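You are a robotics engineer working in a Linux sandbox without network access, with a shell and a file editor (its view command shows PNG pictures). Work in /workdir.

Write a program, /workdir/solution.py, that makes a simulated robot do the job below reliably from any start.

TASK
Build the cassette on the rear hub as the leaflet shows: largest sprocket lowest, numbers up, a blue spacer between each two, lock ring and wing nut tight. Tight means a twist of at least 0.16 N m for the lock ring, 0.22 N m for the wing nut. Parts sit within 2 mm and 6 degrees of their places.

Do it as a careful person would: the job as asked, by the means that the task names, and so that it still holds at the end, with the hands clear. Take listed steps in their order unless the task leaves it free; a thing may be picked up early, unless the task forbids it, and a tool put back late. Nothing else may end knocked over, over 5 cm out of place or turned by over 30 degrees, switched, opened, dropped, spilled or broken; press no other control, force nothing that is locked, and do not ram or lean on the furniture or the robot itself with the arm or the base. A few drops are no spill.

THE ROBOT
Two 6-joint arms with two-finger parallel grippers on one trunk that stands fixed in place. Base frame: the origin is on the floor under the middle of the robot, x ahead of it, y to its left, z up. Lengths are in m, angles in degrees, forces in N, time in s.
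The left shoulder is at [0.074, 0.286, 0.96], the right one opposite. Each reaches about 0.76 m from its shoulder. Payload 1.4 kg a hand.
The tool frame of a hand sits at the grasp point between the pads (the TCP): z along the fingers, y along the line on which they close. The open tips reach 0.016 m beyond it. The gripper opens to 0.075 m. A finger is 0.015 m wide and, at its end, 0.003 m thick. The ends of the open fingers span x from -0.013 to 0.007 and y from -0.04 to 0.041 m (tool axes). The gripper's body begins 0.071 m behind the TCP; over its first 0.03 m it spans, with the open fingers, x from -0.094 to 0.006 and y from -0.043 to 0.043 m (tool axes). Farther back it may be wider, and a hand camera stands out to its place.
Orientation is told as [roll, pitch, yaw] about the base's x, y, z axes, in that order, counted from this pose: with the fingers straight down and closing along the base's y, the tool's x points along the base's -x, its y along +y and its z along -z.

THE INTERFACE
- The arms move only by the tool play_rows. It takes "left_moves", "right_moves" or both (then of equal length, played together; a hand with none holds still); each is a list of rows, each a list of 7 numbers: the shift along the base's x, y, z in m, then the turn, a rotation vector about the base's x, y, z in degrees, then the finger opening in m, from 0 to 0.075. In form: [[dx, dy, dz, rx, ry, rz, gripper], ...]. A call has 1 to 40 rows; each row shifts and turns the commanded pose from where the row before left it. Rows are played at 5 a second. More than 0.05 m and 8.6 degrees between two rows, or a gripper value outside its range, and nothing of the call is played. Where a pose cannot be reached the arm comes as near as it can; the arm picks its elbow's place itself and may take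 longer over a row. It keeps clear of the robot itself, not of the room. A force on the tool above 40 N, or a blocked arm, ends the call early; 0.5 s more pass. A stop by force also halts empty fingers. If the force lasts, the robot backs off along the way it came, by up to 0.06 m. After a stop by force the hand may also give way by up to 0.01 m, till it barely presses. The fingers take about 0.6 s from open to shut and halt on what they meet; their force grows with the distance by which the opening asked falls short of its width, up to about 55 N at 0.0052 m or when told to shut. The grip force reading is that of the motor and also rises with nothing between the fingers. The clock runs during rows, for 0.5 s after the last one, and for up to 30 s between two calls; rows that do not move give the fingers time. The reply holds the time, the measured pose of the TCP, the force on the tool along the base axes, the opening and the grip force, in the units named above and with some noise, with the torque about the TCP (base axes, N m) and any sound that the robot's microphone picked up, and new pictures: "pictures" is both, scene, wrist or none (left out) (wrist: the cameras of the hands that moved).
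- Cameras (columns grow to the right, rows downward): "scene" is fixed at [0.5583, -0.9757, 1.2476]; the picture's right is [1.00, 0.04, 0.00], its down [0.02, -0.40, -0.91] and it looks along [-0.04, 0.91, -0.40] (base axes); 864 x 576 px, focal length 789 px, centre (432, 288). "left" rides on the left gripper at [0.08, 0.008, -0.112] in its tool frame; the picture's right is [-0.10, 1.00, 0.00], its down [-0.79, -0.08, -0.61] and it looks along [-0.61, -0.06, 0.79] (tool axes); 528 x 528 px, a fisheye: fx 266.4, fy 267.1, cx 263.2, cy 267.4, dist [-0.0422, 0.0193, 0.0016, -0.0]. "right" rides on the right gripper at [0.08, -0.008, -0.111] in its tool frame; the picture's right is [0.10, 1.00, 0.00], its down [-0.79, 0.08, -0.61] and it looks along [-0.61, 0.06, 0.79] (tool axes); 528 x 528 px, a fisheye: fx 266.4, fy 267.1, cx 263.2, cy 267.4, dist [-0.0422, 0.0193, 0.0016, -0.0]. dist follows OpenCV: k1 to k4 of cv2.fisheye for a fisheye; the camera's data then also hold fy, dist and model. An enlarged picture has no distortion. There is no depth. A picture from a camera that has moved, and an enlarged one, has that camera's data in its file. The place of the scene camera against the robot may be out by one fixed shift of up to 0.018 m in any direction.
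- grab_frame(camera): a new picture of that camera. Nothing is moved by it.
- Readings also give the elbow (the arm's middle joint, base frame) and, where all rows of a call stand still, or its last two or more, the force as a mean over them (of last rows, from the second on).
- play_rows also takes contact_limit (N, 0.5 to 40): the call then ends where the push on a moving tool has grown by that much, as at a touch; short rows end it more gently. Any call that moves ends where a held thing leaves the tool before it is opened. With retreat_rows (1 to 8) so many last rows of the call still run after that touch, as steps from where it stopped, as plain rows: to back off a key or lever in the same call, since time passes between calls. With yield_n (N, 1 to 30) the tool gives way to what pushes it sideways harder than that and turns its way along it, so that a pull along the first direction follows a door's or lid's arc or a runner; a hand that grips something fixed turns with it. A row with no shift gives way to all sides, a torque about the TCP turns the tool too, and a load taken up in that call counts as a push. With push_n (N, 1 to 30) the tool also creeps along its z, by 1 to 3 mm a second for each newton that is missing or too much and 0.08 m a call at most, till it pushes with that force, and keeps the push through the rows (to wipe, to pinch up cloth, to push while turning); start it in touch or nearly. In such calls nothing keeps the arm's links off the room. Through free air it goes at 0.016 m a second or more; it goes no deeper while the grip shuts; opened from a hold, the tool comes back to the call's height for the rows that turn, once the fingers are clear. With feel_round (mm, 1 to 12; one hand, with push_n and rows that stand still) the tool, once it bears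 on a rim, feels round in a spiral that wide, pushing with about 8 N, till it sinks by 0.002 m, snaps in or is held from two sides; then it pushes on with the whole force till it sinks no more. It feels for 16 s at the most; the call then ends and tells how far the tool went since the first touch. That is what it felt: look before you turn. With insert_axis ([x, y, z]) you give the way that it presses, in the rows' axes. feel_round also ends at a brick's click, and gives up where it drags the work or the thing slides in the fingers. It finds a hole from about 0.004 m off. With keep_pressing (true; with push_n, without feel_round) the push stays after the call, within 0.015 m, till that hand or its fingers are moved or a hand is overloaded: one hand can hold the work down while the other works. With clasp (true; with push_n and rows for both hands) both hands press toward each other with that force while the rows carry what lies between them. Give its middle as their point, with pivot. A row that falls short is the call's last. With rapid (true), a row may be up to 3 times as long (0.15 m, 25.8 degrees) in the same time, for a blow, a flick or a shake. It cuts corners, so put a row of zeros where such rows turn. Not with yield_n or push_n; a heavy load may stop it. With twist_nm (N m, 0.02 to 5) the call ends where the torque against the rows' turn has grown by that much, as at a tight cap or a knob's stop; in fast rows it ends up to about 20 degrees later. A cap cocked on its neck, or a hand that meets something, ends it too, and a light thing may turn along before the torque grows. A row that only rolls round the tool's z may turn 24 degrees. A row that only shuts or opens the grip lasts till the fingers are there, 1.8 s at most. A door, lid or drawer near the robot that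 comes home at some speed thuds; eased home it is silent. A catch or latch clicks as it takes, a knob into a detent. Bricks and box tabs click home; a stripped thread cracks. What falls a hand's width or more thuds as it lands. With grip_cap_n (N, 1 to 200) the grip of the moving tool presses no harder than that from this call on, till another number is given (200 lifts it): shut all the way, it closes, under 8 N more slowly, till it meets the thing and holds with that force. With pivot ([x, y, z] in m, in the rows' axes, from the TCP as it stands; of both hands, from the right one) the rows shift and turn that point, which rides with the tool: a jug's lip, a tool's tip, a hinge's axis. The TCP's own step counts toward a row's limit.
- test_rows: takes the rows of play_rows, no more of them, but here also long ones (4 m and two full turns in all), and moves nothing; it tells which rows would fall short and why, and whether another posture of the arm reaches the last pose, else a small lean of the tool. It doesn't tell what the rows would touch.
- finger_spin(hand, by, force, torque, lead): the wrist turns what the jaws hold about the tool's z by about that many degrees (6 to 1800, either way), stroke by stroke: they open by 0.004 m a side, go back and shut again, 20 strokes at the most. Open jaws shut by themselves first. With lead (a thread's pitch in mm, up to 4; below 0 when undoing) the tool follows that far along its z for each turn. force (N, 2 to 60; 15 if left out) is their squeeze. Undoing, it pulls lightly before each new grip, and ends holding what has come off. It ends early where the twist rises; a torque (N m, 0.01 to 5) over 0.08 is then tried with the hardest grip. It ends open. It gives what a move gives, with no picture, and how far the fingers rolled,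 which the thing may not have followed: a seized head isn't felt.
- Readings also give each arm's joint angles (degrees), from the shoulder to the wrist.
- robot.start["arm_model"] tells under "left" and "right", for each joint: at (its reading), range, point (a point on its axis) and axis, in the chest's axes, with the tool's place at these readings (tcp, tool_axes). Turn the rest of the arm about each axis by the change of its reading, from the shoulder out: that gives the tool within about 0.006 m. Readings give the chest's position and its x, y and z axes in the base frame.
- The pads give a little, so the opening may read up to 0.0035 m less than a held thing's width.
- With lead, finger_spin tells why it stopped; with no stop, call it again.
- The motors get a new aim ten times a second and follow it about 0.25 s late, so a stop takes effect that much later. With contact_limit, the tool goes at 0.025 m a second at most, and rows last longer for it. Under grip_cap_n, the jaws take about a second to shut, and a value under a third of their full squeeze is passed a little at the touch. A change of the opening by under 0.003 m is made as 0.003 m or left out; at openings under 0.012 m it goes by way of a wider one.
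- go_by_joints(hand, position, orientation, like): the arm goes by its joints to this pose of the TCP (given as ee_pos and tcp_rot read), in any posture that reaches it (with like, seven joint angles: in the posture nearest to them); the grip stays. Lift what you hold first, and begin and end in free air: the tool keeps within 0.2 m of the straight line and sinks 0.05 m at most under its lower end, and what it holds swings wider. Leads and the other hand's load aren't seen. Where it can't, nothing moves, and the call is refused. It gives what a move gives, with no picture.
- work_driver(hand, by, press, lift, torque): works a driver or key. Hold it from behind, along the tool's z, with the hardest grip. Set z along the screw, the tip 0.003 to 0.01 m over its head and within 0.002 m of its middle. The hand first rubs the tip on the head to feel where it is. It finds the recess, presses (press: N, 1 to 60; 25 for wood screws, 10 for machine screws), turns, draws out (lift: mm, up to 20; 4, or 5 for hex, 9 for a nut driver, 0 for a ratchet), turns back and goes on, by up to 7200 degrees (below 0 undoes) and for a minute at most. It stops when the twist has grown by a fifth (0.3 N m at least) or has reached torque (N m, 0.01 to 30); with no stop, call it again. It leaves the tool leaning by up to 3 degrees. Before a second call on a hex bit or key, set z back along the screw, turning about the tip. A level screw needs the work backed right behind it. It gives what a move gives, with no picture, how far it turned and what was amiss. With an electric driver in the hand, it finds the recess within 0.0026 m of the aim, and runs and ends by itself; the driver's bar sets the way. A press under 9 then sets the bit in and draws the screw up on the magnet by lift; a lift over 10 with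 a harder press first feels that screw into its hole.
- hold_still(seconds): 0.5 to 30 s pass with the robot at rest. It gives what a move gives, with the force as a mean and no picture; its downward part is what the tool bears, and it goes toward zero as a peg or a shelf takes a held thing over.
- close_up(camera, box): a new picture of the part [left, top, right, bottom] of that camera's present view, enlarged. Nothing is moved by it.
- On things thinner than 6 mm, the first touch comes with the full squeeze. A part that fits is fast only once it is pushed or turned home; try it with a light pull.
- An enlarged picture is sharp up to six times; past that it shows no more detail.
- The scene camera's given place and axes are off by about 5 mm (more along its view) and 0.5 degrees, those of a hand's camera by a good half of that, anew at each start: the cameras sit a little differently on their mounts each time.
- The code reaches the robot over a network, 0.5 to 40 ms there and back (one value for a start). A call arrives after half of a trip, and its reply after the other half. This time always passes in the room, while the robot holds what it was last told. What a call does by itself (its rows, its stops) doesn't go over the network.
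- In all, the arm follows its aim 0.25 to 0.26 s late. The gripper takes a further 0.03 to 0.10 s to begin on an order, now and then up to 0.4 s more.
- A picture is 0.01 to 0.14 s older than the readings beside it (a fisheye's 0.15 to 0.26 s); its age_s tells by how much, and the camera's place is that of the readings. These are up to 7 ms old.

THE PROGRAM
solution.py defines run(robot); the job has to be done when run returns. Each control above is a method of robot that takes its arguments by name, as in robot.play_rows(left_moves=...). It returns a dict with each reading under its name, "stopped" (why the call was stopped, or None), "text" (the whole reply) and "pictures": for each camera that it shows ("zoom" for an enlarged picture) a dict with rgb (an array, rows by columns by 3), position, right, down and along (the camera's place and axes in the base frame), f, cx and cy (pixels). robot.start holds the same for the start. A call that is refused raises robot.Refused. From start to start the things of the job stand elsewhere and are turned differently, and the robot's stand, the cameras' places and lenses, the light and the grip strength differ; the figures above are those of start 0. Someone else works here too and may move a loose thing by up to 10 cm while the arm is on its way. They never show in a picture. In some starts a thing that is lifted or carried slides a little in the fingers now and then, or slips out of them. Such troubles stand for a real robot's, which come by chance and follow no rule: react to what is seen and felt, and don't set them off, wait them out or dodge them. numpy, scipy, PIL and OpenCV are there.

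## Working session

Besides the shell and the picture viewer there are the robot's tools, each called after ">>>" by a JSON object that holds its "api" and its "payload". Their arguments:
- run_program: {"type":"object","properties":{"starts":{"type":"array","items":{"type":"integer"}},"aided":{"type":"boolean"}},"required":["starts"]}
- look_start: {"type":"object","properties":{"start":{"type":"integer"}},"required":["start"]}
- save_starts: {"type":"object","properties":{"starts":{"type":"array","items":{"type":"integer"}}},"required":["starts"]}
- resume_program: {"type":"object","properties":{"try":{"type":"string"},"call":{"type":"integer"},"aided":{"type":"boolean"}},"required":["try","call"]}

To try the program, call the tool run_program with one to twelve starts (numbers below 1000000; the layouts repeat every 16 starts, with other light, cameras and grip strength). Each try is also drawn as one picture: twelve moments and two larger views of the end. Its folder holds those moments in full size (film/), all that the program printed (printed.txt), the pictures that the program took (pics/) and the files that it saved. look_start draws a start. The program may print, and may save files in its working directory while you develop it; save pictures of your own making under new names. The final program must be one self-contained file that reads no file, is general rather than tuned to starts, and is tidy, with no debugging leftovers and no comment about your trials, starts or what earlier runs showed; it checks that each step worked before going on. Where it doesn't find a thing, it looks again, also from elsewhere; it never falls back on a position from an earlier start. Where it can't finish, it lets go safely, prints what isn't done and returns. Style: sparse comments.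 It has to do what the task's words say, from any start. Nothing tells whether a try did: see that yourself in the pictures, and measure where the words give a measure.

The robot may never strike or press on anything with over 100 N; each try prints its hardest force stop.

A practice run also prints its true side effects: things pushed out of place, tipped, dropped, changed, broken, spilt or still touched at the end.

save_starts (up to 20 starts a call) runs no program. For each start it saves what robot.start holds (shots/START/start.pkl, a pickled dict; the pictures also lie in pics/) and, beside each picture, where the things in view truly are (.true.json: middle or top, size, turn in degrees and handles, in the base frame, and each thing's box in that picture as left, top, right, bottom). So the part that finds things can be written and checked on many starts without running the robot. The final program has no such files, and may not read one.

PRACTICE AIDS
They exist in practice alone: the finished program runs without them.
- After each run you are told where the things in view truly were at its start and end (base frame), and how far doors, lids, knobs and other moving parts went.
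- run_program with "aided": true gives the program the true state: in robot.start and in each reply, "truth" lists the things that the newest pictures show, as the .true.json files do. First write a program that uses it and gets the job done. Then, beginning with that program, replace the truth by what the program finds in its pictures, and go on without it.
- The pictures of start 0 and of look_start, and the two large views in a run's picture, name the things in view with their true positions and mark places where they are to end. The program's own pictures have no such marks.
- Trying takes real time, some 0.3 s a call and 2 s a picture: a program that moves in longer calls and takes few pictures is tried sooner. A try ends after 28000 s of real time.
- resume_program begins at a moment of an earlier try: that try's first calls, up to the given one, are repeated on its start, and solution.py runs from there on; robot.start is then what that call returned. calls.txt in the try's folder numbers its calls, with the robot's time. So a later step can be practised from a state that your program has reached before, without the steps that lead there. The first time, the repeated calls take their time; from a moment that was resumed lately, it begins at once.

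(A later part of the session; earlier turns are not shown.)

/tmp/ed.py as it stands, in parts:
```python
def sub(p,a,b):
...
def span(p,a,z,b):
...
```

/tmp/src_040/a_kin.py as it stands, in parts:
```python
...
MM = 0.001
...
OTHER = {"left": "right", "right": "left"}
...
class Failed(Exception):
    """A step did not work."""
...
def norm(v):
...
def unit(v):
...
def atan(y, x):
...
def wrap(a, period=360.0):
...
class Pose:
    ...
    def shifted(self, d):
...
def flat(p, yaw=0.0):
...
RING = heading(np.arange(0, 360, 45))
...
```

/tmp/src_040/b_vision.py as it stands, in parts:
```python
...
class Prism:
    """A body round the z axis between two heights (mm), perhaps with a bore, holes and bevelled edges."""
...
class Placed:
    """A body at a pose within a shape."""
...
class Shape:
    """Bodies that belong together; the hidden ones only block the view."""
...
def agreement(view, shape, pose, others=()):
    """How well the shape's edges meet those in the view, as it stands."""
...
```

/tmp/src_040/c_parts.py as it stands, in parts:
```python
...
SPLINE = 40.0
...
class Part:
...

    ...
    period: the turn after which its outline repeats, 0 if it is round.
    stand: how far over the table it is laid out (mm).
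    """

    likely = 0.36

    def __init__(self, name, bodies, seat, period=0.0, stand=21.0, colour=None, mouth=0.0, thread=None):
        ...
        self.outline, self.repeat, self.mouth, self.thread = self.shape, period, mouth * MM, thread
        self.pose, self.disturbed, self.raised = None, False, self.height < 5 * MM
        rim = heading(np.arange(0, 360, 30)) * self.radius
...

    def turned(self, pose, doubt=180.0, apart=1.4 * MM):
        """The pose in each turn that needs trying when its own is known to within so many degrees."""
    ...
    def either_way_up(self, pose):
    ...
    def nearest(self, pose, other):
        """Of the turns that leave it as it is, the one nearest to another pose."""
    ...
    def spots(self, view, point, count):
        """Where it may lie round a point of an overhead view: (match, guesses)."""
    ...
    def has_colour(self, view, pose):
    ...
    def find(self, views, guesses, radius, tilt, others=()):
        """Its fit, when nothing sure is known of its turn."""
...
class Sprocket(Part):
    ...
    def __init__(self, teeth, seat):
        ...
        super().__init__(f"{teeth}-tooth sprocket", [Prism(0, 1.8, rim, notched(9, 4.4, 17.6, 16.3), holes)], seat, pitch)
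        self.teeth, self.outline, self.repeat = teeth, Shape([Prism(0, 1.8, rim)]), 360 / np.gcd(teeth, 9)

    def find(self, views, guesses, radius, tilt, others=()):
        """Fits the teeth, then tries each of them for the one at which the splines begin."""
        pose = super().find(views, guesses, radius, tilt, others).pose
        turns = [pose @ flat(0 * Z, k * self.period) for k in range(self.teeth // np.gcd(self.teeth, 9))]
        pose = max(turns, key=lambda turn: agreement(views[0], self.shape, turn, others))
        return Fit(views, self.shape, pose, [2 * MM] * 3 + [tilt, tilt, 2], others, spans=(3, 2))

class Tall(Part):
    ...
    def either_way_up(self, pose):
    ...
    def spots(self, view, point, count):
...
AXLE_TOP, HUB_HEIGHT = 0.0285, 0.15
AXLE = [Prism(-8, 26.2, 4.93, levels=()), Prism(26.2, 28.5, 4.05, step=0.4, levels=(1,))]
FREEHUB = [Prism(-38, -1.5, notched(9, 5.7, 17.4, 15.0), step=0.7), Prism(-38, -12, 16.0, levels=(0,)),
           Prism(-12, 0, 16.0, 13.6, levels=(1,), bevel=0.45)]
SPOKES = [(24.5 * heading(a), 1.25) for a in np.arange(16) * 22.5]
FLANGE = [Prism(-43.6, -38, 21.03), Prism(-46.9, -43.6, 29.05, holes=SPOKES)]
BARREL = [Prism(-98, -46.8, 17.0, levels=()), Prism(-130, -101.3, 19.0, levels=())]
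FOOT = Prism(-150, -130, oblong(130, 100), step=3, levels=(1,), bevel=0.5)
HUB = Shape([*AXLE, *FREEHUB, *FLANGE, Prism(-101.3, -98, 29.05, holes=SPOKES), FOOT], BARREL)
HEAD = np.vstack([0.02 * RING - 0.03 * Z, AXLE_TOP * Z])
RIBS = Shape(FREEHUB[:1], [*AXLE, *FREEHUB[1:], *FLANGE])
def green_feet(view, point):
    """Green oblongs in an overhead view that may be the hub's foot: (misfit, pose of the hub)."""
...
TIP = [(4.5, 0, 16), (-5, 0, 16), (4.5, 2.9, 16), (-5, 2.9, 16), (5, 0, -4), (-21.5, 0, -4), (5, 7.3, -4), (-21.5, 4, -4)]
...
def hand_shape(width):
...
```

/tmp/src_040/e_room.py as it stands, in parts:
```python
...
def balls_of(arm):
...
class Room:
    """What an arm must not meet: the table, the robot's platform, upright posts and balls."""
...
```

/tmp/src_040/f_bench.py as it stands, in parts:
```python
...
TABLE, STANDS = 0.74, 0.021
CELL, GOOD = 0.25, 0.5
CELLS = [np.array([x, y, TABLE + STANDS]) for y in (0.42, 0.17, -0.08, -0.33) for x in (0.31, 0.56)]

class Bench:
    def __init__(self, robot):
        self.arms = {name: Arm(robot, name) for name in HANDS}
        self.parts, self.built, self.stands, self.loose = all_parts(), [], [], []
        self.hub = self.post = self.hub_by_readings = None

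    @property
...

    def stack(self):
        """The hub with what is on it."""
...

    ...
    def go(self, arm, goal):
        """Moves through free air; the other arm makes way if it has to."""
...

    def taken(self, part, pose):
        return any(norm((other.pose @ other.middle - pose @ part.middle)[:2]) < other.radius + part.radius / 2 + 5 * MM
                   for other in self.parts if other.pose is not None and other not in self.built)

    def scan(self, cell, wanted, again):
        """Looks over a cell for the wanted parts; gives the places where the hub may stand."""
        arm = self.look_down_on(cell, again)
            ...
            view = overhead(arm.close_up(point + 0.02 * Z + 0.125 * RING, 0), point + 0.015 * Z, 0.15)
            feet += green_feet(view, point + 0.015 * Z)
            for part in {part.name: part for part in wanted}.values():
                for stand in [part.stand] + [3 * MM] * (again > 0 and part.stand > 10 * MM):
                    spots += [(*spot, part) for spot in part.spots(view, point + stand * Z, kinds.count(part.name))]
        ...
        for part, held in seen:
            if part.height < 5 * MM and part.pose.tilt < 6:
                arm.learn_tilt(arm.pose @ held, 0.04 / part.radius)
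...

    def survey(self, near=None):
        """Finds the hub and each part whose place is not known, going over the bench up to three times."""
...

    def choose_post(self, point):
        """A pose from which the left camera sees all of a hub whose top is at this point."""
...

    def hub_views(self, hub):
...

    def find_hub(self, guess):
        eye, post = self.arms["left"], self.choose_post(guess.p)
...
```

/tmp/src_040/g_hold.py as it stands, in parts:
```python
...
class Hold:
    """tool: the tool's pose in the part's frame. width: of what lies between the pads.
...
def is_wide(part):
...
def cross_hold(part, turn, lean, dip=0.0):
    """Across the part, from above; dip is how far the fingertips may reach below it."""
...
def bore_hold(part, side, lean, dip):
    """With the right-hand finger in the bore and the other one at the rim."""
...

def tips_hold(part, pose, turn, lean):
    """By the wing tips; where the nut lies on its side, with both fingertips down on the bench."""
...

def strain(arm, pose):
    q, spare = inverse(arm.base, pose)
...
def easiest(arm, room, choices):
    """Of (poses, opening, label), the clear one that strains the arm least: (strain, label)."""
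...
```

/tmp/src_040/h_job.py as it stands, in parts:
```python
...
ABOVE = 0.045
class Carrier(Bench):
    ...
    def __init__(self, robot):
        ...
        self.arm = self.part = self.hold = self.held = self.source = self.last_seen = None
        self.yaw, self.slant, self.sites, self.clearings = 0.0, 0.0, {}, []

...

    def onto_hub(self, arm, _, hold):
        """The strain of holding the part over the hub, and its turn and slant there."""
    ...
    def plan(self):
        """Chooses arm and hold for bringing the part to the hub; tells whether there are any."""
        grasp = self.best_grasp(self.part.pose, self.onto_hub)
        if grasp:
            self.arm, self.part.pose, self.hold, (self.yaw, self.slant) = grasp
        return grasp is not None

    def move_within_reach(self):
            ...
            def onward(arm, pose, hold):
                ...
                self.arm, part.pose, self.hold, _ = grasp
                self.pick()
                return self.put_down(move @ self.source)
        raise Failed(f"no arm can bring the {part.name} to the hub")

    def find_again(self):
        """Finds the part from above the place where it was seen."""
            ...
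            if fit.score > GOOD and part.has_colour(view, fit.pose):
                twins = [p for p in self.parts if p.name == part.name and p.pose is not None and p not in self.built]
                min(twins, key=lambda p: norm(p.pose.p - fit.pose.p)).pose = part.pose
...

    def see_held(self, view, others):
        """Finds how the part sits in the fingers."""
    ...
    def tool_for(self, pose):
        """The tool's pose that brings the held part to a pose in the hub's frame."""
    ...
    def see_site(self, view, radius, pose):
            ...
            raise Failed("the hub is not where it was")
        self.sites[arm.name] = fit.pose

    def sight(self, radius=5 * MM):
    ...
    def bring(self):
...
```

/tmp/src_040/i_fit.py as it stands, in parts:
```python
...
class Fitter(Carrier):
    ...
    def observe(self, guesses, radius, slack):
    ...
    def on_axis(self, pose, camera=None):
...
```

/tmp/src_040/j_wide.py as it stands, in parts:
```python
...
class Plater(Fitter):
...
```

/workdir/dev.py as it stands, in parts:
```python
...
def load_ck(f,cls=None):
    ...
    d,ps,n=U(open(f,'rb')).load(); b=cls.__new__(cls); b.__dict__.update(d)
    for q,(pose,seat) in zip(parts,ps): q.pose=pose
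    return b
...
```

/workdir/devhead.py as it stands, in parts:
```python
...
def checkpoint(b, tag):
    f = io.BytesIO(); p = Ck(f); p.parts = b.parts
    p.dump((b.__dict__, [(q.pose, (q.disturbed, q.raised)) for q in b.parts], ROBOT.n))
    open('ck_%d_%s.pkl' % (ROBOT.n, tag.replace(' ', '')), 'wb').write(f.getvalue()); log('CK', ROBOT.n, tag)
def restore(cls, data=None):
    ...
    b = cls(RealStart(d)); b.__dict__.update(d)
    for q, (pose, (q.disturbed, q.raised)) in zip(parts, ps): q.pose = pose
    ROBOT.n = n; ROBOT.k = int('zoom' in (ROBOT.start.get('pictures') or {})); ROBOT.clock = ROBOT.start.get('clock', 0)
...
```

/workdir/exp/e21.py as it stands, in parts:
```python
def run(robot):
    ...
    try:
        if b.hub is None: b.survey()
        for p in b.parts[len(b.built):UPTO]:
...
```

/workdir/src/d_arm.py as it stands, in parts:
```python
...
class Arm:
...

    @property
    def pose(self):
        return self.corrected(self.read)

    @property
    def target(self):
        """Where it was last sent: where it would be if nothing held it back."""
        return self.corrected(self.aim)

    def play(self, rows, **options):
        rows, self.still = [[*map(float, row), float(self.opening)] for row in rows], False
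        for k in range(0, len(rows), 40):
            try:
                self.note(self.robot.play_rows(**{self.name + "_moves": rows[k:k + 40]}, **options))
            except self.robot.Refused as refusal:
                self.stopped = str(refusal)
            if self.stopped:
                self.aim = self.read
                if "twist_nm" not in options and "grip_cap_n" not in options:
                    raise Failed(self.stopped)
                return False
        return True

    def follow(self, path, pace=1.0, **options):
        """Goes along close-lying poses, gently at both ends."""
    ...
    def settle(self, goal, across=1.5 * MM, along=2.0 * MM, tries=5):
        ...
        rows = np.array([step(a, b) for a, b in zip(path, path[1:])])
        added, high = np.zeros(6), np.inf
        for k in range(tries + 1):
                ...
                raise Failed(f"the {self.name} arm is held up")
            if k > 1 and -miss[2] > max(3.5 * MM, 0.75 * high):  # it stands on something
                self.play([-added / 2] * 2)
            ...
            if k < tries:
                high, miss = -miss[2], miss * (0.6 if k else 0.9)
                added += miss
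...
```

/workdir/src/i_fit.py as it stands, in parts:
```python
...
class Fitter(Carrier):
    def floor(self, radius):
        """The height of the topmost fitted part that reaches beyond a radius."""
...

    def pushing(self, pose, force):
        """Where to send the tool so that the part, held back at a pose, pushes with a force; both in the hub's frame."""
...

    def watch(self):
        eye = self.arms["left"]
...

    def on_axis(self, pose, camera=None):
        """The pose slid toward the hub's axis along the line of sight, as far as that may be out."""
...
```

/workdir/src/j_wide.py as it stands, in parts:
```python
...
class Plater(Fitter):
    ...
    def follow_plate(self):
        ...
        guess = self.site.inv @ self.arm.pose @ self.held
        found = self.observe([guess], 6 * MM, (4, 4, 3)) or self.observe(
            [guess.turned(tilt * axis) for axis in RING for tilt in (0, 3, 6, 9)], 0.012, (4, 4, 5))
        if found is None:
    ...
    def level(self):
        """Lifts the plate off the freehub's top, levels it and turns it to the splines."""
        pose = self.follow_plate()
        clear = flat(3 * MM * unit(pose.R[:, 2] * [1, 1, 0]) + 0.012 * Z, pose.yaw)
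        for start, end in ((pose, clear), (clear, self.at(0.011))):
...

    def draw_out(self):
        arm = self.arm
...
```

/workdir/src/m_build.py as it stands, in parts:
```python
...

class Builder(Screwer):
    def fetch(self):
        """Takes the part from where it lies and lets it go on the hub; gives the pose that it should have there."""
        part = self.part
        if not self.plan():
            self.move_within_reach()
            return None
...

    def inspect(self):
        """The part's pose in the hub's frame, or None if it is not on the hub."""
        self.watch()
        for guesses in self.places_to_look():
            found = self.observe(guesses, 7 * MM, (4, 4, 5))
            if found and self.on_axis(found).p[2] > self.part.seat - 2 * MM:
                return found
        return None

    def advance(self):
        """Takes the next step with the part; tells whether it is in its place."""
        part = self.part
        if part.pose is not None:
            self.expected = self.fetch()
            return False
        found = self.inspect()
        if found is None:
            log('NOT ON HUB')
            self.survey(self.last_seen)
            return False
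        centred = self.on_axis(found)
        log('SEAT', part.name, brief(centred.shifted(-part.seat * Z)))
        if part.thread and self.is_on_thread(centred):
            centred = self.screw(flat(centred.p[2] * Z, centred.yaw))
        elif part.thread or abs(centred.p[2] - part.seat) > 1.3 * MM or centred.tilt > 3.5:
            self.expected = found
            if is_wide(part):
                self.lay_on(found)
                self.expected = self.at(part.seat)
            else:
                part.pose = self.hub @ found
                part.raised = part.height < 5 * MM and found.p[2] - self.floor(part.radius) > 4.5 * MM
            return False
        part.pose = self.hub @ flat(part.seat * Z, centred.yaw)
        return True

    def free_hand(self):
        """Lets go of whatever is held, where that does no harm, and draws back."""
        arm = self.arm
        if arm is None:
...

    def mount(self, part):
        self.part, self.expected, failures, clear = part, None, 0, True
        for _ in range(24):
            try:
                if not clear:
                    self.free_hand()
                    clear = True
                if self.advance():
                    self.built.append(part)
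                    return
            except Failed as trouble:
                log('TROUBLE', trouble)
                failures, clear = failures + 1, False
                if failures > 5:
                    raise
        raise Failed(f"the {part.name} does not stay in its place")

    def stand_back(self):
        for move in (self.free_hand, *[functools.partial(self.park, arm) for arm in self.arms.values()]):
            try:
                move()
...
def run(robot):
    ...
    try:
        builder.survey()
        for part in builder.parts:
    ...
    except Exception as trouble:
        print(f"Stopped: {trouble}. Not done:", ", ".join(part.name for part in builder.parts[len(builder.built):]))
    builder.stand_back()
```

```bash
cd /workdir && cat > /tmp/f.py <<'E'
exec(open('/workdir/ed.py').read())
# ---- arm: general anti-windup
sub('d_arm.py','''            if k > 1 and -miss[2] > max(3.5 * MM, 0.75 * high):  # it stands on something''','''            if k > 1 and norm(miss[:3]) > max(3.5 * MM, 0.75 * far):  # something holds it back''')
sub('d_arm.py','added, high = np.zeros(6), np.inf','added, far = np.zeros(6), np.inf')
sub('d_arm.py','high, miss = -miss[2], miss * (0.6 if k else 0.9)','far, miss = norm(miss[:3]), miss * (0.6 if k else 0.9)')
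# ---- parts
sub('c_parts.py','''    stand: how far over the table it is laid out (mm).
''','''    stand: how far over the table it is laid out (mm).
    pose: where it lies, if that is known. place: its pose in the hub's frame, once it is fitted.
''')
sub('c_parts.py','self.pose, self.disturbed, self.raised = None, False, self.height < 5 * MM','self.pose, self.place, self.disturbed = None, None, False')
# ---- bench
span('f_bench.py','    def stack(self):','    def go(','''    @property
    def to_do(self):
        return self.parts[len(self.built):]

    def stack(self):
        """The hub with what is on it."""
        bodies = [Placed(body, part.place) for part in self.built[-4:] for body in part.shape.bodies]
        lowest = [Placed(part.shape.bodies[0], part.place) for part in self.built[:-4][:1]]
        return Shape([*AXLE, *FREEHUB, *bodies, *([] if lowest else FLANGE)], BARREL + lowest)

    def room(self, arm, without=None, alone=False):
        """What is in an arm's way; a part that it is to take is not, nor what that lies on."""
        balls = np.zeros((0, 4)) if alone else balls_of(self.arms[OTHER[arm.name]])
        if self.hub is None:
            return Room(TABLE + HUB_HEIGHT + AXLE_TOP + 0.01, [], balls)
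        posts = self.stands + [post_round(part.pose @ part.hull) for part in self.to_do if part.pose is not None]
        if without is not None:
            at, reach = (without.pose @ without.middle)[:2], without.radius * without.disturbed
            posts = [post for post in posts if norm(post[:2] - at) > post[2] + reach]
        posts += [post_round(self.hub @ part.place @ part.hull) for part in self.built] + [*map(post_round, self.loose)]
        posts += [np.array(post) * MM + self.hub.p[[0, 1, 2, 2, 2]] * [1, 1, 0, 1, 1] for post in HUB_POSTS]
        return Room(self.table, posts, balls)

''')
sub('f_bench.py','''class Bench:
''','''def post_round(points):
    middle = points.mean(0)
    return np.array([*middle[:2], np.hypot(*(points - middle)[:, :2].T).max(), points[:, 2].min(), points[:, 2].max()])


class Bench:
    """post: the pose, by its readings, from which the left hand's camera watches the hub."""

''')
sub('c_parts.py','HEAD = np.vstack(','HUB_POSTS = (0, 0, 5, 0, 28), (0, 0, 17.5, -38, 0), (0, 0, 30, -130, -38), (0, 0, 82, -150, -130)\nHEAD = np.vstack(')
span('f_bench.py','    def taken(','    def scan(','''    def taken(self, part, pose):
        """Whether another part is known to lie there; one that has fallen may lie on a different one."""
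        return any(norm((other.pose @ other.middle - pose @ part.middle)[:2]) < other.radius + part.radius / 2 + 5 * MM
                   for other in self.to_do if other.pose is not None and (other.name == part.name or not part.disturbed))

''')
sub('f_bench.py','''            feet += green_feet(view, point + 0.015 * Z)
''','''            if self.built and self.post is None:
                guard = self.built[0]
                feet += [(0.03 * (1 - match), guesses[0].shifted(-guard.seat * Z))
                         for match, guesses in guard.spots(view, point + (HUB_HEIGHT + guard.seat) * Z, 1)]
            feet += green_feet(view, point + 0.015 * Z)
''')
sub('f_bench.py','for stand in [part.stand] + [3 * MM] * (again > 0 and part.stand > 10 * MM):','for stand in [part.stand] + [3 * MM] * ((again or part.disturbed) and part.stand > 10 * MM):')
sub('f_bench.py','if part.height < 5 * MM and part.pose.tilt < 6:','if part.height < 5 * MM and part.pose.tilt < 6 and not part.disturbed:')
span('f_bench.py','    def survey(','    def choose_post','''    def survey(self, parts, near=None):
        """Looks for these parts, and for the hub if it is lost, going over the bench up to three times."""
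        for again in range(3):
            feet = []
            for cell in CELLS if near is None else sorted(CELLS, key=lambda cell: norm(cell - near)):
                wanted = [part for part in parts if part.pose is None]
                if wanted or self.post is None and not any(misfit < 0.012 for misfit, _ in feet):
                    feet += self.scan(cell, wanted, again)
            for _, guess in sorted(feet, key=lambda foot: foot[0])[:4]:
                if self.post is None:
                    self.find_hub(guess)
            if self.post is not None and all(part.pose is not None for part in parts):
                break
        self.line_up()
        if self.post is None or parts and parts[0].pose is None:
            raise Failed("cannot find the " + ("hub" if self.post is None else parts[0].name))

    def line_up(self):
        """The sprockets lie in line with their rails; the 16-tooth one, which repeats in no turn, tells how."""
        railed = [part for part in self.to_do if isinstance(part, Sprocket) and part.railed and part.pose is not None]
        for part in railed:
            part.pose = part.nearest(part.pose, railed[-1].pose)

''')
span('f_bench.py','    def find_hub(',None,'''    def foot(self):
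        return Shape([FOOT], self.stack().solids)

    def find_hub(self, guess):
        eye, post = self.arms["left"], self.choose_post(guess.p)
        if post is None:
            return
        if eye.opening < 0.06:
            eye.grip(OPEN)
        self.go(eye, post)
        views, blind, first = self.hub_views(guess), [eye.blind()], self.hub is None
        turns = [guess.yaw + quarter + turn for quarter in (0, 90) for turn in range(-9, 10, 3)]
        turns = turns if first else [self.hub.yaw + turn for turn in range(-45, 46, 3)]
        foot = locate(views[1:], self.foot(), [flat(guess.p, turn) for turn in turns], 0.03, (1, 1, 3), blind, tries=5).pose
        whole = Shape([*self.stack().bodies, *LOWER], self.stack().solids[len(self.stack().bodies):])
        fits = [locate(views, whole, [foot @ flat(0 * Z, a)], 0.008, (3, 3, 2), blind) for a in (0, 180)[:1 + first]]
        fit = max(fits, key=lambda fit: fit.score + 2 * agreement(views[0], RIBS, fit.pose, blind))
        log('HUB', '%.2f' % fit.score, brief(fit.pose))
        if fit.score > (0.4 if first else 0.3) and fit.pose.tilt < 10:
            self.post, self.hub_by_readings = eye.aim, eye.read @ eye.pose.inv @ fit.pose
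            self.hub, self.sites = eye.learn_tilt(fit.pose, 0.3), {}

    def watch(self):
        """Brings the left camera to its post; gives the hub's pose from there."""
        eye = self.arms["left"]
        if eye.opening < 0.06:
            eye.grip(OPEN)
        if norm(eye.aim.p - self.post.p) > MM:
            self.go(eye, eye.corrected(self.post))
        eye.rest()
        return eye.pose @ eye.read.inv @ self.hub_by_readings

    def check_hub(self):
        """Finds the hub anew if it no longer stands where it stood."""
        if self.post is not None:
            hub, eye = self.watch(), self.arms["left"]
            view = eye.close_up(hub @ (0.08 * RING + FOOT.high * Z), 0.01)
            fit = locate([view], self.foot(), [hub], 6 * MM, (0.1, 0.1, 2), [eye.blind()], rise=0.002 * MM)
            log('FOOT', '%.2f' % fit.score, brief(hub.inv @ fit.pose))
            if fit.score > 0.4 and norm(fit.pose.p - hub.p) < 4 * MM and abs((hub.inv @ fit.pose).yaw) < 1.5:
                return
        self.post = None
        self.find_hub(self.hub)
        if self.post is None:
            self.survey([], self.hub.p)
''')
sub('f_bench.py','self.hub = self.post = self.hub_by_readings = None','self.hub = self.post = self.hub_by_readings = None\n        self.sites = {}')
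sub('c_parts.py','HUB = Shape([*AXLE, *FREEHUB, *FLANGE, Prism(-101.3, -98, 29.05, holes=SPOKES), FOOT], BARREL)','LOWER = [Prism(-101.3, -98, 29.05, holes=SPOKES), FOOT]')
sub('c_parts.py','''360 / np.gcd(teeth, 9)

''','''360 / np.gcd(teeth, 9)

    @property
    def railed(self):
        """Whether it lies on rails whose corners reach its rim."""
        return 16 <= self.teeth <= 21 and not self.disturbed

''')
# ---- holds
span('g_hold.py','def tips_hold(','def strain(','''def laid_low(part, pose, hold):
    """The hold for a part that lies on its side: both fingertips down at the bench."""
    tool, axis = pose @ hold.tool, pose.R[:, 2]
    tool = tool.turned(axis * wrap(atan(-tool.R[2, 1], np.cross(axis, tool.R[:, 1])[2]), 180), pose.p)
    gap = (tool @ (np.array(TIP) * MM))[:, 2].min() - (pose @ part.hull)[:, 2].min() - (0 if part.period else 2.5 * MM)
    return Hold(pose.inv @ tool @ Pose(Z * gap / max(-tool.R[2, 2], 0.5)), hold.width, hold.force, 9 * MM)


def holds_from_above(part, pose, lean, dip):
    if isinstance(part, Tall) and pose.tilt > 60:
        return [laid_low(part, pose, cross_hold(part, turn, lean)) for turn in (90, 270)]
    if not isinstance(part, Sprocket):
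        turns = (90, 270) if part.period == 180 else range(0, 360, 10)
        return [bore_hold(part, turn, lean, dip) if is_wide(part) else cross_hold(part, turn, lean, dip) for turn in turns]
    sides = [side for side in range(0, 360, 20) if not part.railed or abs(abs(wrap(side, 180)) - 43) > 10]
    if is_wide(part):
        return [bore_hold(part, side, lean, dip) for side in sides if side % SPLINE == 0]
    return [cross_hold(part, side - 90, lean, dip) for side in sides]


''')
# ---- carrier
span('h_job.py','        self.yaw, self.slant, self.sites','    def onto_hub','''        self.yaw, self.slant, self.clearings, self.tried = 0.0, 0.0, [], []

    @property
    def site(self):
        return self.sites.get(self.arm.name, self.hub)

    def floor(self, radius):
        """The height of the topmost fitted part that reaches beyond a radius."""
        return max((p.seat + p.height for p in self.built if p.radius > radius), default=-1.0)

    def at_hub(self, pose):
        return norm(pose.p[:2] - self.hub.p[:2]) < 0.03

    def dip(self):
        """How far the fingertips are to reach below the part."""
        part = self.part
        dip = 0.0 if part.height > 5 * MM else 4.5 * MM if is_wide(part) else 2.4 * MM if part.seat > -8 * MM else 3 * MM
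        room = part.pose.p[2] - self.hub.p[2] - self.floor(part.radius) - 2.5 * MM
        return np.clip(room, 0, dip) if self.at_hub(part.pose) else dip

    def is_new(self, arm, tool):
        return not any(arm is other and norm(step(tool, before)[3:]) < 11 for other, before in self.tried)

    def best_grasp(self, pose, onward, senses=(1,)):
        """The easiest way to take the part at a pose and go on with it: (arm, pose, hold, how), or None."""
        part, dip, best = self.part, self.dip(), (np.inf, None)
        leans = range(64, 93, 4) if pose.tilt > 60 else range(28 if is_wide(part) or part.period == 180 else 16, 77, 4)
        for lean, arm in itertools.product(leans, self.arms.values()):
            if lean < best[0]:
                room = self.room(arm, part, alone=True)
                if not self.at_hub(pose):
                    room.table = (pose @ part.hull)[:, 2].min() - dip - 3 * MM
                grasps = [(way, hold) for way in part.either_way_up(pose) for sense in senses
                          for hold in holds_from_above(part, way, sense * lean, dip) if self.is_new(arm, way @ hold.tool)]
                cost, grasp = easiest(arm, room, [([way @ hold.tool, (way @ hold.tool).shifted(ABOVE * Z)], hold.opening,
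                                                   (way, hold)) for way, hold in grasps])
                if grasp:
                    more, how = onward(arm, *grasp)
                    best = min(best, (lean + max(cost, more), (arm, *grasp, how)), key=lambda b: b[0])
        return best[1]

''')
sub('h_job.py','''        grasp = self.best_grasp(self.part.pose, self.onto_hub)
        if grasp:''','''        grasp = self.best_grasp(self.part.pose, self.onto_hub)
        if grasp is None and self.tried:
            self.tried = []
            return self.plan()
        if grasp:''')
span('h_job.py','                twins = [p','    def see_held','''                twins = [p for p in self.to_do if p.name == part.name and p.pose is not None]
                min(twins, key=lambda p: norm(p.pose.p - fit.pose.p)).pose = part.pose
                part.pose = part.nearest(fit.pose, part.pose)
                return
        if not part.disturbed:  # its board may have been moved
            for other in self.to_do[1:]:
                other.pose = None
        self.lose_sight()
        raise Failed(f"the {part.name} is not where it was")

    def lose_sight(self):
        part = self.part
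        self.last_seen, part.pose, part.disturbed = part.pose.p, None, True

    def look_closely(self):
        """Finds the part between the fingers; gives the tool's pose for taking it."""
        arm, part = self.arm, self.part
        view = arm.close_up(part.pose @ part.hull, 8 * MM)
        slack = (4, 4, 4) if isinstance(part, Tall) else (2, 2, 2)
        fit = locate([view], part.shape, [part.pose], 6 * MM, np.where([1, 1, part.period], slack, 0.01), [arm.blind()])
        log('close', '%.2f' % fit.score, brief(part.pose.inv @ fit.pose))
        if fit.score < GOOD:
            raise Failed(f"the {part.name} has moved")
        part.pose = fit.pose
        return self.grasp()

    def grasp(self):
        part = self.part
        if isinstance(part, Tall) and part.pose.tilt > 60:
            self.hold = laid_low(part, part.pose, self.hold)
        return part.pose @ self.hold.tool

    def close_in(self):
        """Brings the open fingers down round the part, as deep as the hold asks or what it lies on allows."""
        arm, part, hover = self.arm, self.part, self.dip() + 4 * MM
        arm.glide(self.grasp().shifted((hover + 0.01) * Z))
        tool = self.look_closely()
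        for _ in range(3):
            arm.settle(tool.shifted(hover * Z), 1.3 * MM, 2 * MM)
            tool = self.look_closely()
            if norm((tool.p - arm.pose.p)[:2]) < 1.8 * MM:
                break
        to_bench = part.period == 180 and part.pose.tilt > 60
        free = arm.sink(arm.pose.p[2] - tool.p[2] + 6 * MM * to_bench)
        log('  sank', free, step(tool, arm.pose) * [1e3, 1e3, 1e3, 1, 1, 1])
        if not free and arm.pose.p[2] - tool.p[2] > hover:
            raise Failed(f"something keeps the fingers from the {part.name}")

    def pick(self):
        arm, part = self.arm, self.part
        arm.grip(self.hold.opening)
        self.go(arm, (part.pose @ self.hold.tool).shifted(ABOVE * Z))
        self.find_again()
        on_stand = part.height < 5 * MM and not part.disturbed
        if on_stand and part.pose.tilt < 6:
            part.pose = arm.learn_tilt(part.pose, 0.04 / part.radius)
        self.tried.append((arm, self.grasp()))
        self.close_in()
        self.source, self.held = part.pose, arm.pose.inv @ part.pose
        if isinstance(part, Tall):
            arm.grip(0, 6)
        arm.grip(0, self.hold.force)
        log('  w %.1f of %.1f' % (arm.width * 1000, self.hold.width * 1000))
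        if abs(arm.width + 1.5 * MM - self.hold.width) > 3.5 * MM:
            raise Failed(f"the fingers missed the {part.name}")
        if on_stand:
            self.stands.append(np.array([*part.pose.p[:2], part.radius, 0, part.pose.p[2]]))
        elif not part.disturbed:
            self.clearings.append(part.pose @ part.middle)
        self.lose_sight()
        arm.load = self.held @ part.hull
        arm.glide((self.source @ self.hold.tool).shifted(ABOVE * Z), 0.3)
        self.see_held(arm.close_up(arm.pose @ arm.load, 8 * MM), [])

    def put_down(self, pose):
        """Sets the held part down at a pose."""
        arm, part, tool = self.arm, self.part, pose @ self.held.inv
        self.go(arm, tool.shifted(ABOVE * Z))
        arm.settle(tool.shifted(6 * MM * Z), 1.0 * MM, 2 * MM)
        arm.sink(arm.pose.p[2] - tool.p[2] + 5 * MM)
        part.pose, self.tried = arm.pose @ self.held, []
        arm.release(self.hold.opening)
        arm.glide(tool.shifted(ABOVE * Z))

''')
sub('h_job.py','''        self.sites[arm.name] = fit.pose
''','''        self.sites[arm.name] = arm.learn_tilt(fit.pose, 0.6) if slack > 1 and fit.score > 0.6 else fit.pose
''')
# ---- fitter
span('i_fit.py','    def floor(','    def pushing','')
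span('i_fit.py','    def watch(','    def on_axis','''    def observe(self, guesses, radius, turned=False):
        """The part's pose in the hub's frame, as the left camera sees it from its post, or None."""
        eye, arm, part, stack = self.arms["left"], self.arms["right"], self.part, self.stack()
        arm.rest()
        hub = self.watch()
        view = eye.close_up(hub @ np.vstack([HEAD, guesses[0] @ part.hull]), 0.01)
        hands = [eye.blind(), (hand_shape(arm.width), hub @ self.sites.get("right", self.hub).inv @ arm.pose)]
        guesses, others = [hub @ guess for guess in guesses], [*hands, (stack, hub)]
        if turned and isinstance(part, Sprocket):
            fit = part.find([view], [turn for g in guesses for turn in part.turned(g, apart=2.5 * MM)], radius, 4, others)
            fit.pose = part.nearest(fit.pose, guesses[0])
        else:
            fit = locate([view], part.shape, guesses, radius, (4, 4, 4), others, tries=5)
        under = locate([view], stack, [hub], 4 * MM, (0.01, 0.01, 0.3), [*hands, (part.shape, fit.pose)], rise=0.002 * MM)
        log('  eye', '%.2f %.2f' % (fit.score, under.score), brief(under.pose.inv @ fit.pose), 'hub', (hub.inv @ under.pose).p * 1000, arm.force)
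        return under.pose.inv @ fit.pose if fit.score > GOOD and part.has_colour(view, fit.pose) else None

''')
# ---- plater
sub('j_wide.py','''self.observe([guess], 6 * MM, (4, 4, 3)) or self.observe(
            [guess.turned(tilt * axis) for axis in RING for tilt in (0, 3, 6, 9)], 0.012, (4, 4, 5))''','''self.observe([guess], 6 * MM) or self.observe(
            [guess.turned(tilt * axis) for axis in RING for tilt in (0, 3, 6, 9)], 0.012, turned=True)''')
span('j_wide.py','        pose = self.follow_plate()\n        clear','    def draw_out','''        arm, hanging = self.arm, self.follow_plate()
        clear, stages = flat(3 * MM * unit(hanging.R[:, 2] * [1, 1, 0]) + 0.012 * Z, hanging.yaw), int(hanging.tilt / 14) + 1
        for stage in range(stages):
            arm.follow([self.tool_for(between(hanging, clear, (stage + t) / stages)) for t in (0.5, 1)], 0.6)
            found = self.follow_plate()
        if found.p[2] < 2 * MM:
            arm.glide(self.tool_for(clear.shifted(3 * MM * Z)))
            if self.follow_plate().p[2] < MM:
                raise Failed(f"the {self.part.name} is caught on the freehub")
        arm.follow([self.tool_for(between(clear, self.at(0.011), t)) for t in np.linspace(0, 1, 8)], 0.6)
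        arm.settle(arm.target, 3 * MM, 3 * MM)

''')
# ---- builder
span('m_build.py','    def inspect(','    def free_hand','''    def inspect(self):
        """The part's pose in the hub's frame, or None if it is not on the hub."""
        for guesses in self.places_to_look():
            found = self.observe(guesses, 7 * MM, turned=True)
            if found and self.on_axis(found).p[2] > self.part.seat - 2 * MM:
                return found
        return None

    def search_bench(self):
        near, self.last_seen = self.last_seen, None
        self.survey([part for part in self.to_do if part.pose is None], near)

    def advance(self):
        """Takes the next step with the part; tells whether it is in its place."""
        part = self.part
        if part.pose is not None:
            self.expected = self.fetch()
            return False
        found = self.inspect() if self.delivered else None
        if found is None:
            log('NOT ON HUB')
            self.search_bench()
            return False
        centred = self.on_axis(found)
        log('SEAT', part.name, brief(centred.shifted(-part.seat * Z)))
        if part.thread and self.is_on_thread(centred):
            centred = self.screw(flat(centred.p[2] * Z, centred.yaw))
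        elif part.thread or abs(centred.p[2] - part.seat) > 1.3 * MM or centred.tilt > 3.5:
            self.expected = found
            if is_wide(part):
                self.lay_on(found)
                self.expected = self.at(part.seat)
            else:
                part.pose = self.hub @ found
            return False
        part.place = flat(part.seat * Z, centred.yaw)
        return True

''')
span('m_build.py','    def mount(','    def stand_back','''    def mount(self, part):
        self.part, self.expected, self.delivered, self.tried, failures, clear = part, None, False, [], 0, True
        for _ in range(30):
            try:
                if not clear:
                    self.free_hand()
                    if self.delivered:
                        self.check_hub()
                    clear = True
                if self.advance():
                    self.built.append(part)
                    return
            except Failed as trouble:
                log('TROUBLE', trouble)
                failures, clear = failures + (3 if "cannot find" in str(trouble) else 1), False
                if failures > 8:
                    raise
        raise Failed(f"the {part.name} does not stay in its place")

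''')
sub('m_build.py','''        self.pick()
        self.bring()''','''        self.pick()
        self.delivered = True
        self.bring()''')
sub('m_build.py','builder.survey()','builder.survey(builder.parts)')
sub('m_build.py','builder.parts[len(builder.built):]','builder.to_do')
sub('m_build.py','''class Builder(Screwer):
''','''class Builder(Screwer):
    """delivered: whether the part has been on its way to the hub. expected: its pose there."""

    delivered, expected = False, None

''')
E
python3 - < /tmp/f.py && sed -i 's/(q.disturbed, q.raised)) for q in b.parts/(q.disturbed, q.place)) for q in b.parts/; s/(pose, (q.disturbed, q.raised))/(pose, (q.disturbed, q.place))/' devhead.py && sed -i 's/b.survey()/b.survey(b.parts)/' exp/e21.py exp/e22.py && sed -i 's/for q,(pose,seat) in zip(parts,ps): q.pose=pose/for q,(pose,(q.disturbed,q.place)) in zip(parts,ps): q.pose=pose/' dev.py && grep -n "raised\|HUB\b" src/* ; cat exp/e22.py
cat > /tmp/f.py <<'E'
from dev import *
for s in (208,209,210,213,214,215,216,217):
    b=load_ck(glob.glob('runs/040_start%d/ck_*_p0.pkl'%s)[0],Builder); print(s,[round(b.parts[k].pose.yaw) for k in (1,3,11,13)],end='; ')
print()
rng=np.random.default_rng(0)
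for i in range(16):
    b=synthetic(i,rng); out=[]; t=time.time()
    for p in b.parts:
        b.part=p
        ok=b.plan()
        if p.name!='spacer' or not ok or b.slant: out.append('%s%s'%(p.name[:2],':%s%d%s'%(b.arm.name[0],round(np.degrees(np.arccos(-b.hold.tool.R[2,2]))),'s%d'%b.slant if b.slant else '') if ok else ':NONE'))
        if p.height<.005: b.stands.append(np.array([*p.pose.p[:2],p.radius,0,p.pose.p[2]]))
        p.pose=None; p.place=flat(p.seat*Z); b.built.append(p)
    print(i,' '.join(out),'%.0fs'%(time.time()-t))
E
python3 - < /tmp/f.py
```

```text
src/b_vision.py:320:    """The best fit within a radius of any of the guesses, turned from it by about the slack, raised by about the rise."""
src/c_parts.py:166:FREEHUB = [Prism(-38, -1.5, notched(9, 5.7, 17.4, 15.0), step=0.7), Prism(-38, -12, 16.0, levels=(0,)),
src/c_parts.py:175:RIBS = Shape(FREEHUB[:1], [*AXLE, *FREEHUB[1:], *FLANGE])
src/f_bench.py:36:        return Shape([*AXLE, *FREEHUB, *bodies, *([] if lowest else FLANGE)], BARREL + lowest)
src/f_bench.py:179:        log('HUB', '%.2f' % fit.score, brief(fit.pose))
src/m_build.py:61:            log('NOT ON HUB')
def run(robot):
    robot=dev_start(robot); b=restore(Builder) if CK else Builder(robot)
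    try:
        if b.hub is None: b.survey(b.parts)
        for k in range(16,20):
            p=b.parts[k]
            if p in b.built: continue
            checkpoint(b,'p%d'%k)
            b.mount(p)
        checkpoint(b,'p20')
    except Exception: log(traceback.format_exc())
208 [-89, -89, -92, -92]; 209 [-99, -100, -94, -94]; 210 [-91, -91, -90, -91]; 213 [-90, -90, -91, -91]; 214 [-97, -97, -85, -85]; 215 [-100, -100, -93, -92]; 216 [-83, -83, -90, -90]; 217 [-95, -94, -86, -86]; 
0 sp:l44 32:l44 28:l40 24:l44 21:r44 18:r44 16:r44 14:r44 12:r44 lo:r44 sl:r44 wa:r44 wi:r40 3s
1 sp:l36 32:l36 28:l36 24:l36 21:r48 18:r52 16:r48 14:l40 12:r48 lo:l40 sl:l52 wa:l40 wi:r44 4s
2 sp:l32 32:l28 28:l28 24:l28 21:l32 18:r48s6 16:l48 14:l16 12:l48 lo:l16 sl:l16 wa:l16 wi:l32 2s
3 sp:l32 32:l28 28:l28 24:l28 21:r52 18:r52 16:r52 14:l24 12:r52 lo:l20 sl:l28 wa:l20 wi:l48 3s
4 sp:l28 32:l28 28:l28 24:l28 21:l28 18:r48 16:l44 14:l16 12:l48 lo:l16 sl:l20 wa:l16 wi:l36 2s
5 sp:l28 32:l28 28:l28 24:l28 21:l28 18:r44 16:r48 14:l16 12:r44 lo:l16 sl:l20 wa:l16 wi:l36 2s
6 sp:l32 32:l32 28:l32 24:l36 21:r52s12 18:r40s24 16:r44s18 14:l36 12:r52s12 lo:l36 sl:l40 wa:l36 wi:l56 5s
7 sp:l28 32:l28 28:l28 24:l28 21:l28 18:r44 16:r44 14:l16 12:r44 lo:l16 sl:l16 wa:l16 wi:l32 1s
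8 sp:l28 32:l28 28:l28 24:l28 21:l28 18:r52 16:l44 14:l16 12:l48 lo:l16 sl:l20 wa:l16 wi:l36 2s
9 sp:l28 32:l28 28:l28 24:l28 21:r44 18:r44 16:r48 14:l28 12:r44 lo:l32 sl:l40 wa:l20 wi:r40 2s
10 sp:l36 32:l36 28:l36 24:l36 21:r48 18:r48 16:r48 14:l44 12:r44 lo:l40 sl:l48 wa:l36 wi:r40 4s
11 sp:l28 32:l28 28:l28 24:l28 21:r48 18:r48 16:r52 14:l24 12:r48 lo:l24 sl:l36 wa:l24 wi:l52 3s
12 sp:l40 32:l36 28:l40 24:l36 21:r48 18:r48 16:r48 14:l40 12:r48 lo:l40 sl:l52 wa:l40 wi:r44 4s
13 sp:l28 32:l28 28:l28 24:l28 21:r40 18:r40 16:r44 14:l32 12:r40 lo:l36 sl:r40 wa:l28 wi:r36 3s
14 sp:l32 32:l32 28:l32 24:l32 21:r48 18:r48 16:r48 14:l44 12:r44 lo:l44 sl:r48 wa:l36 wi:r40 4s
15 sp:l28 32:l28 28:l28 24:l28 21:l28 18:r40s18 16:l48 14:l16 12:l44 lo:l16 sl:l16 wa:l16 wi:l32 2s
```

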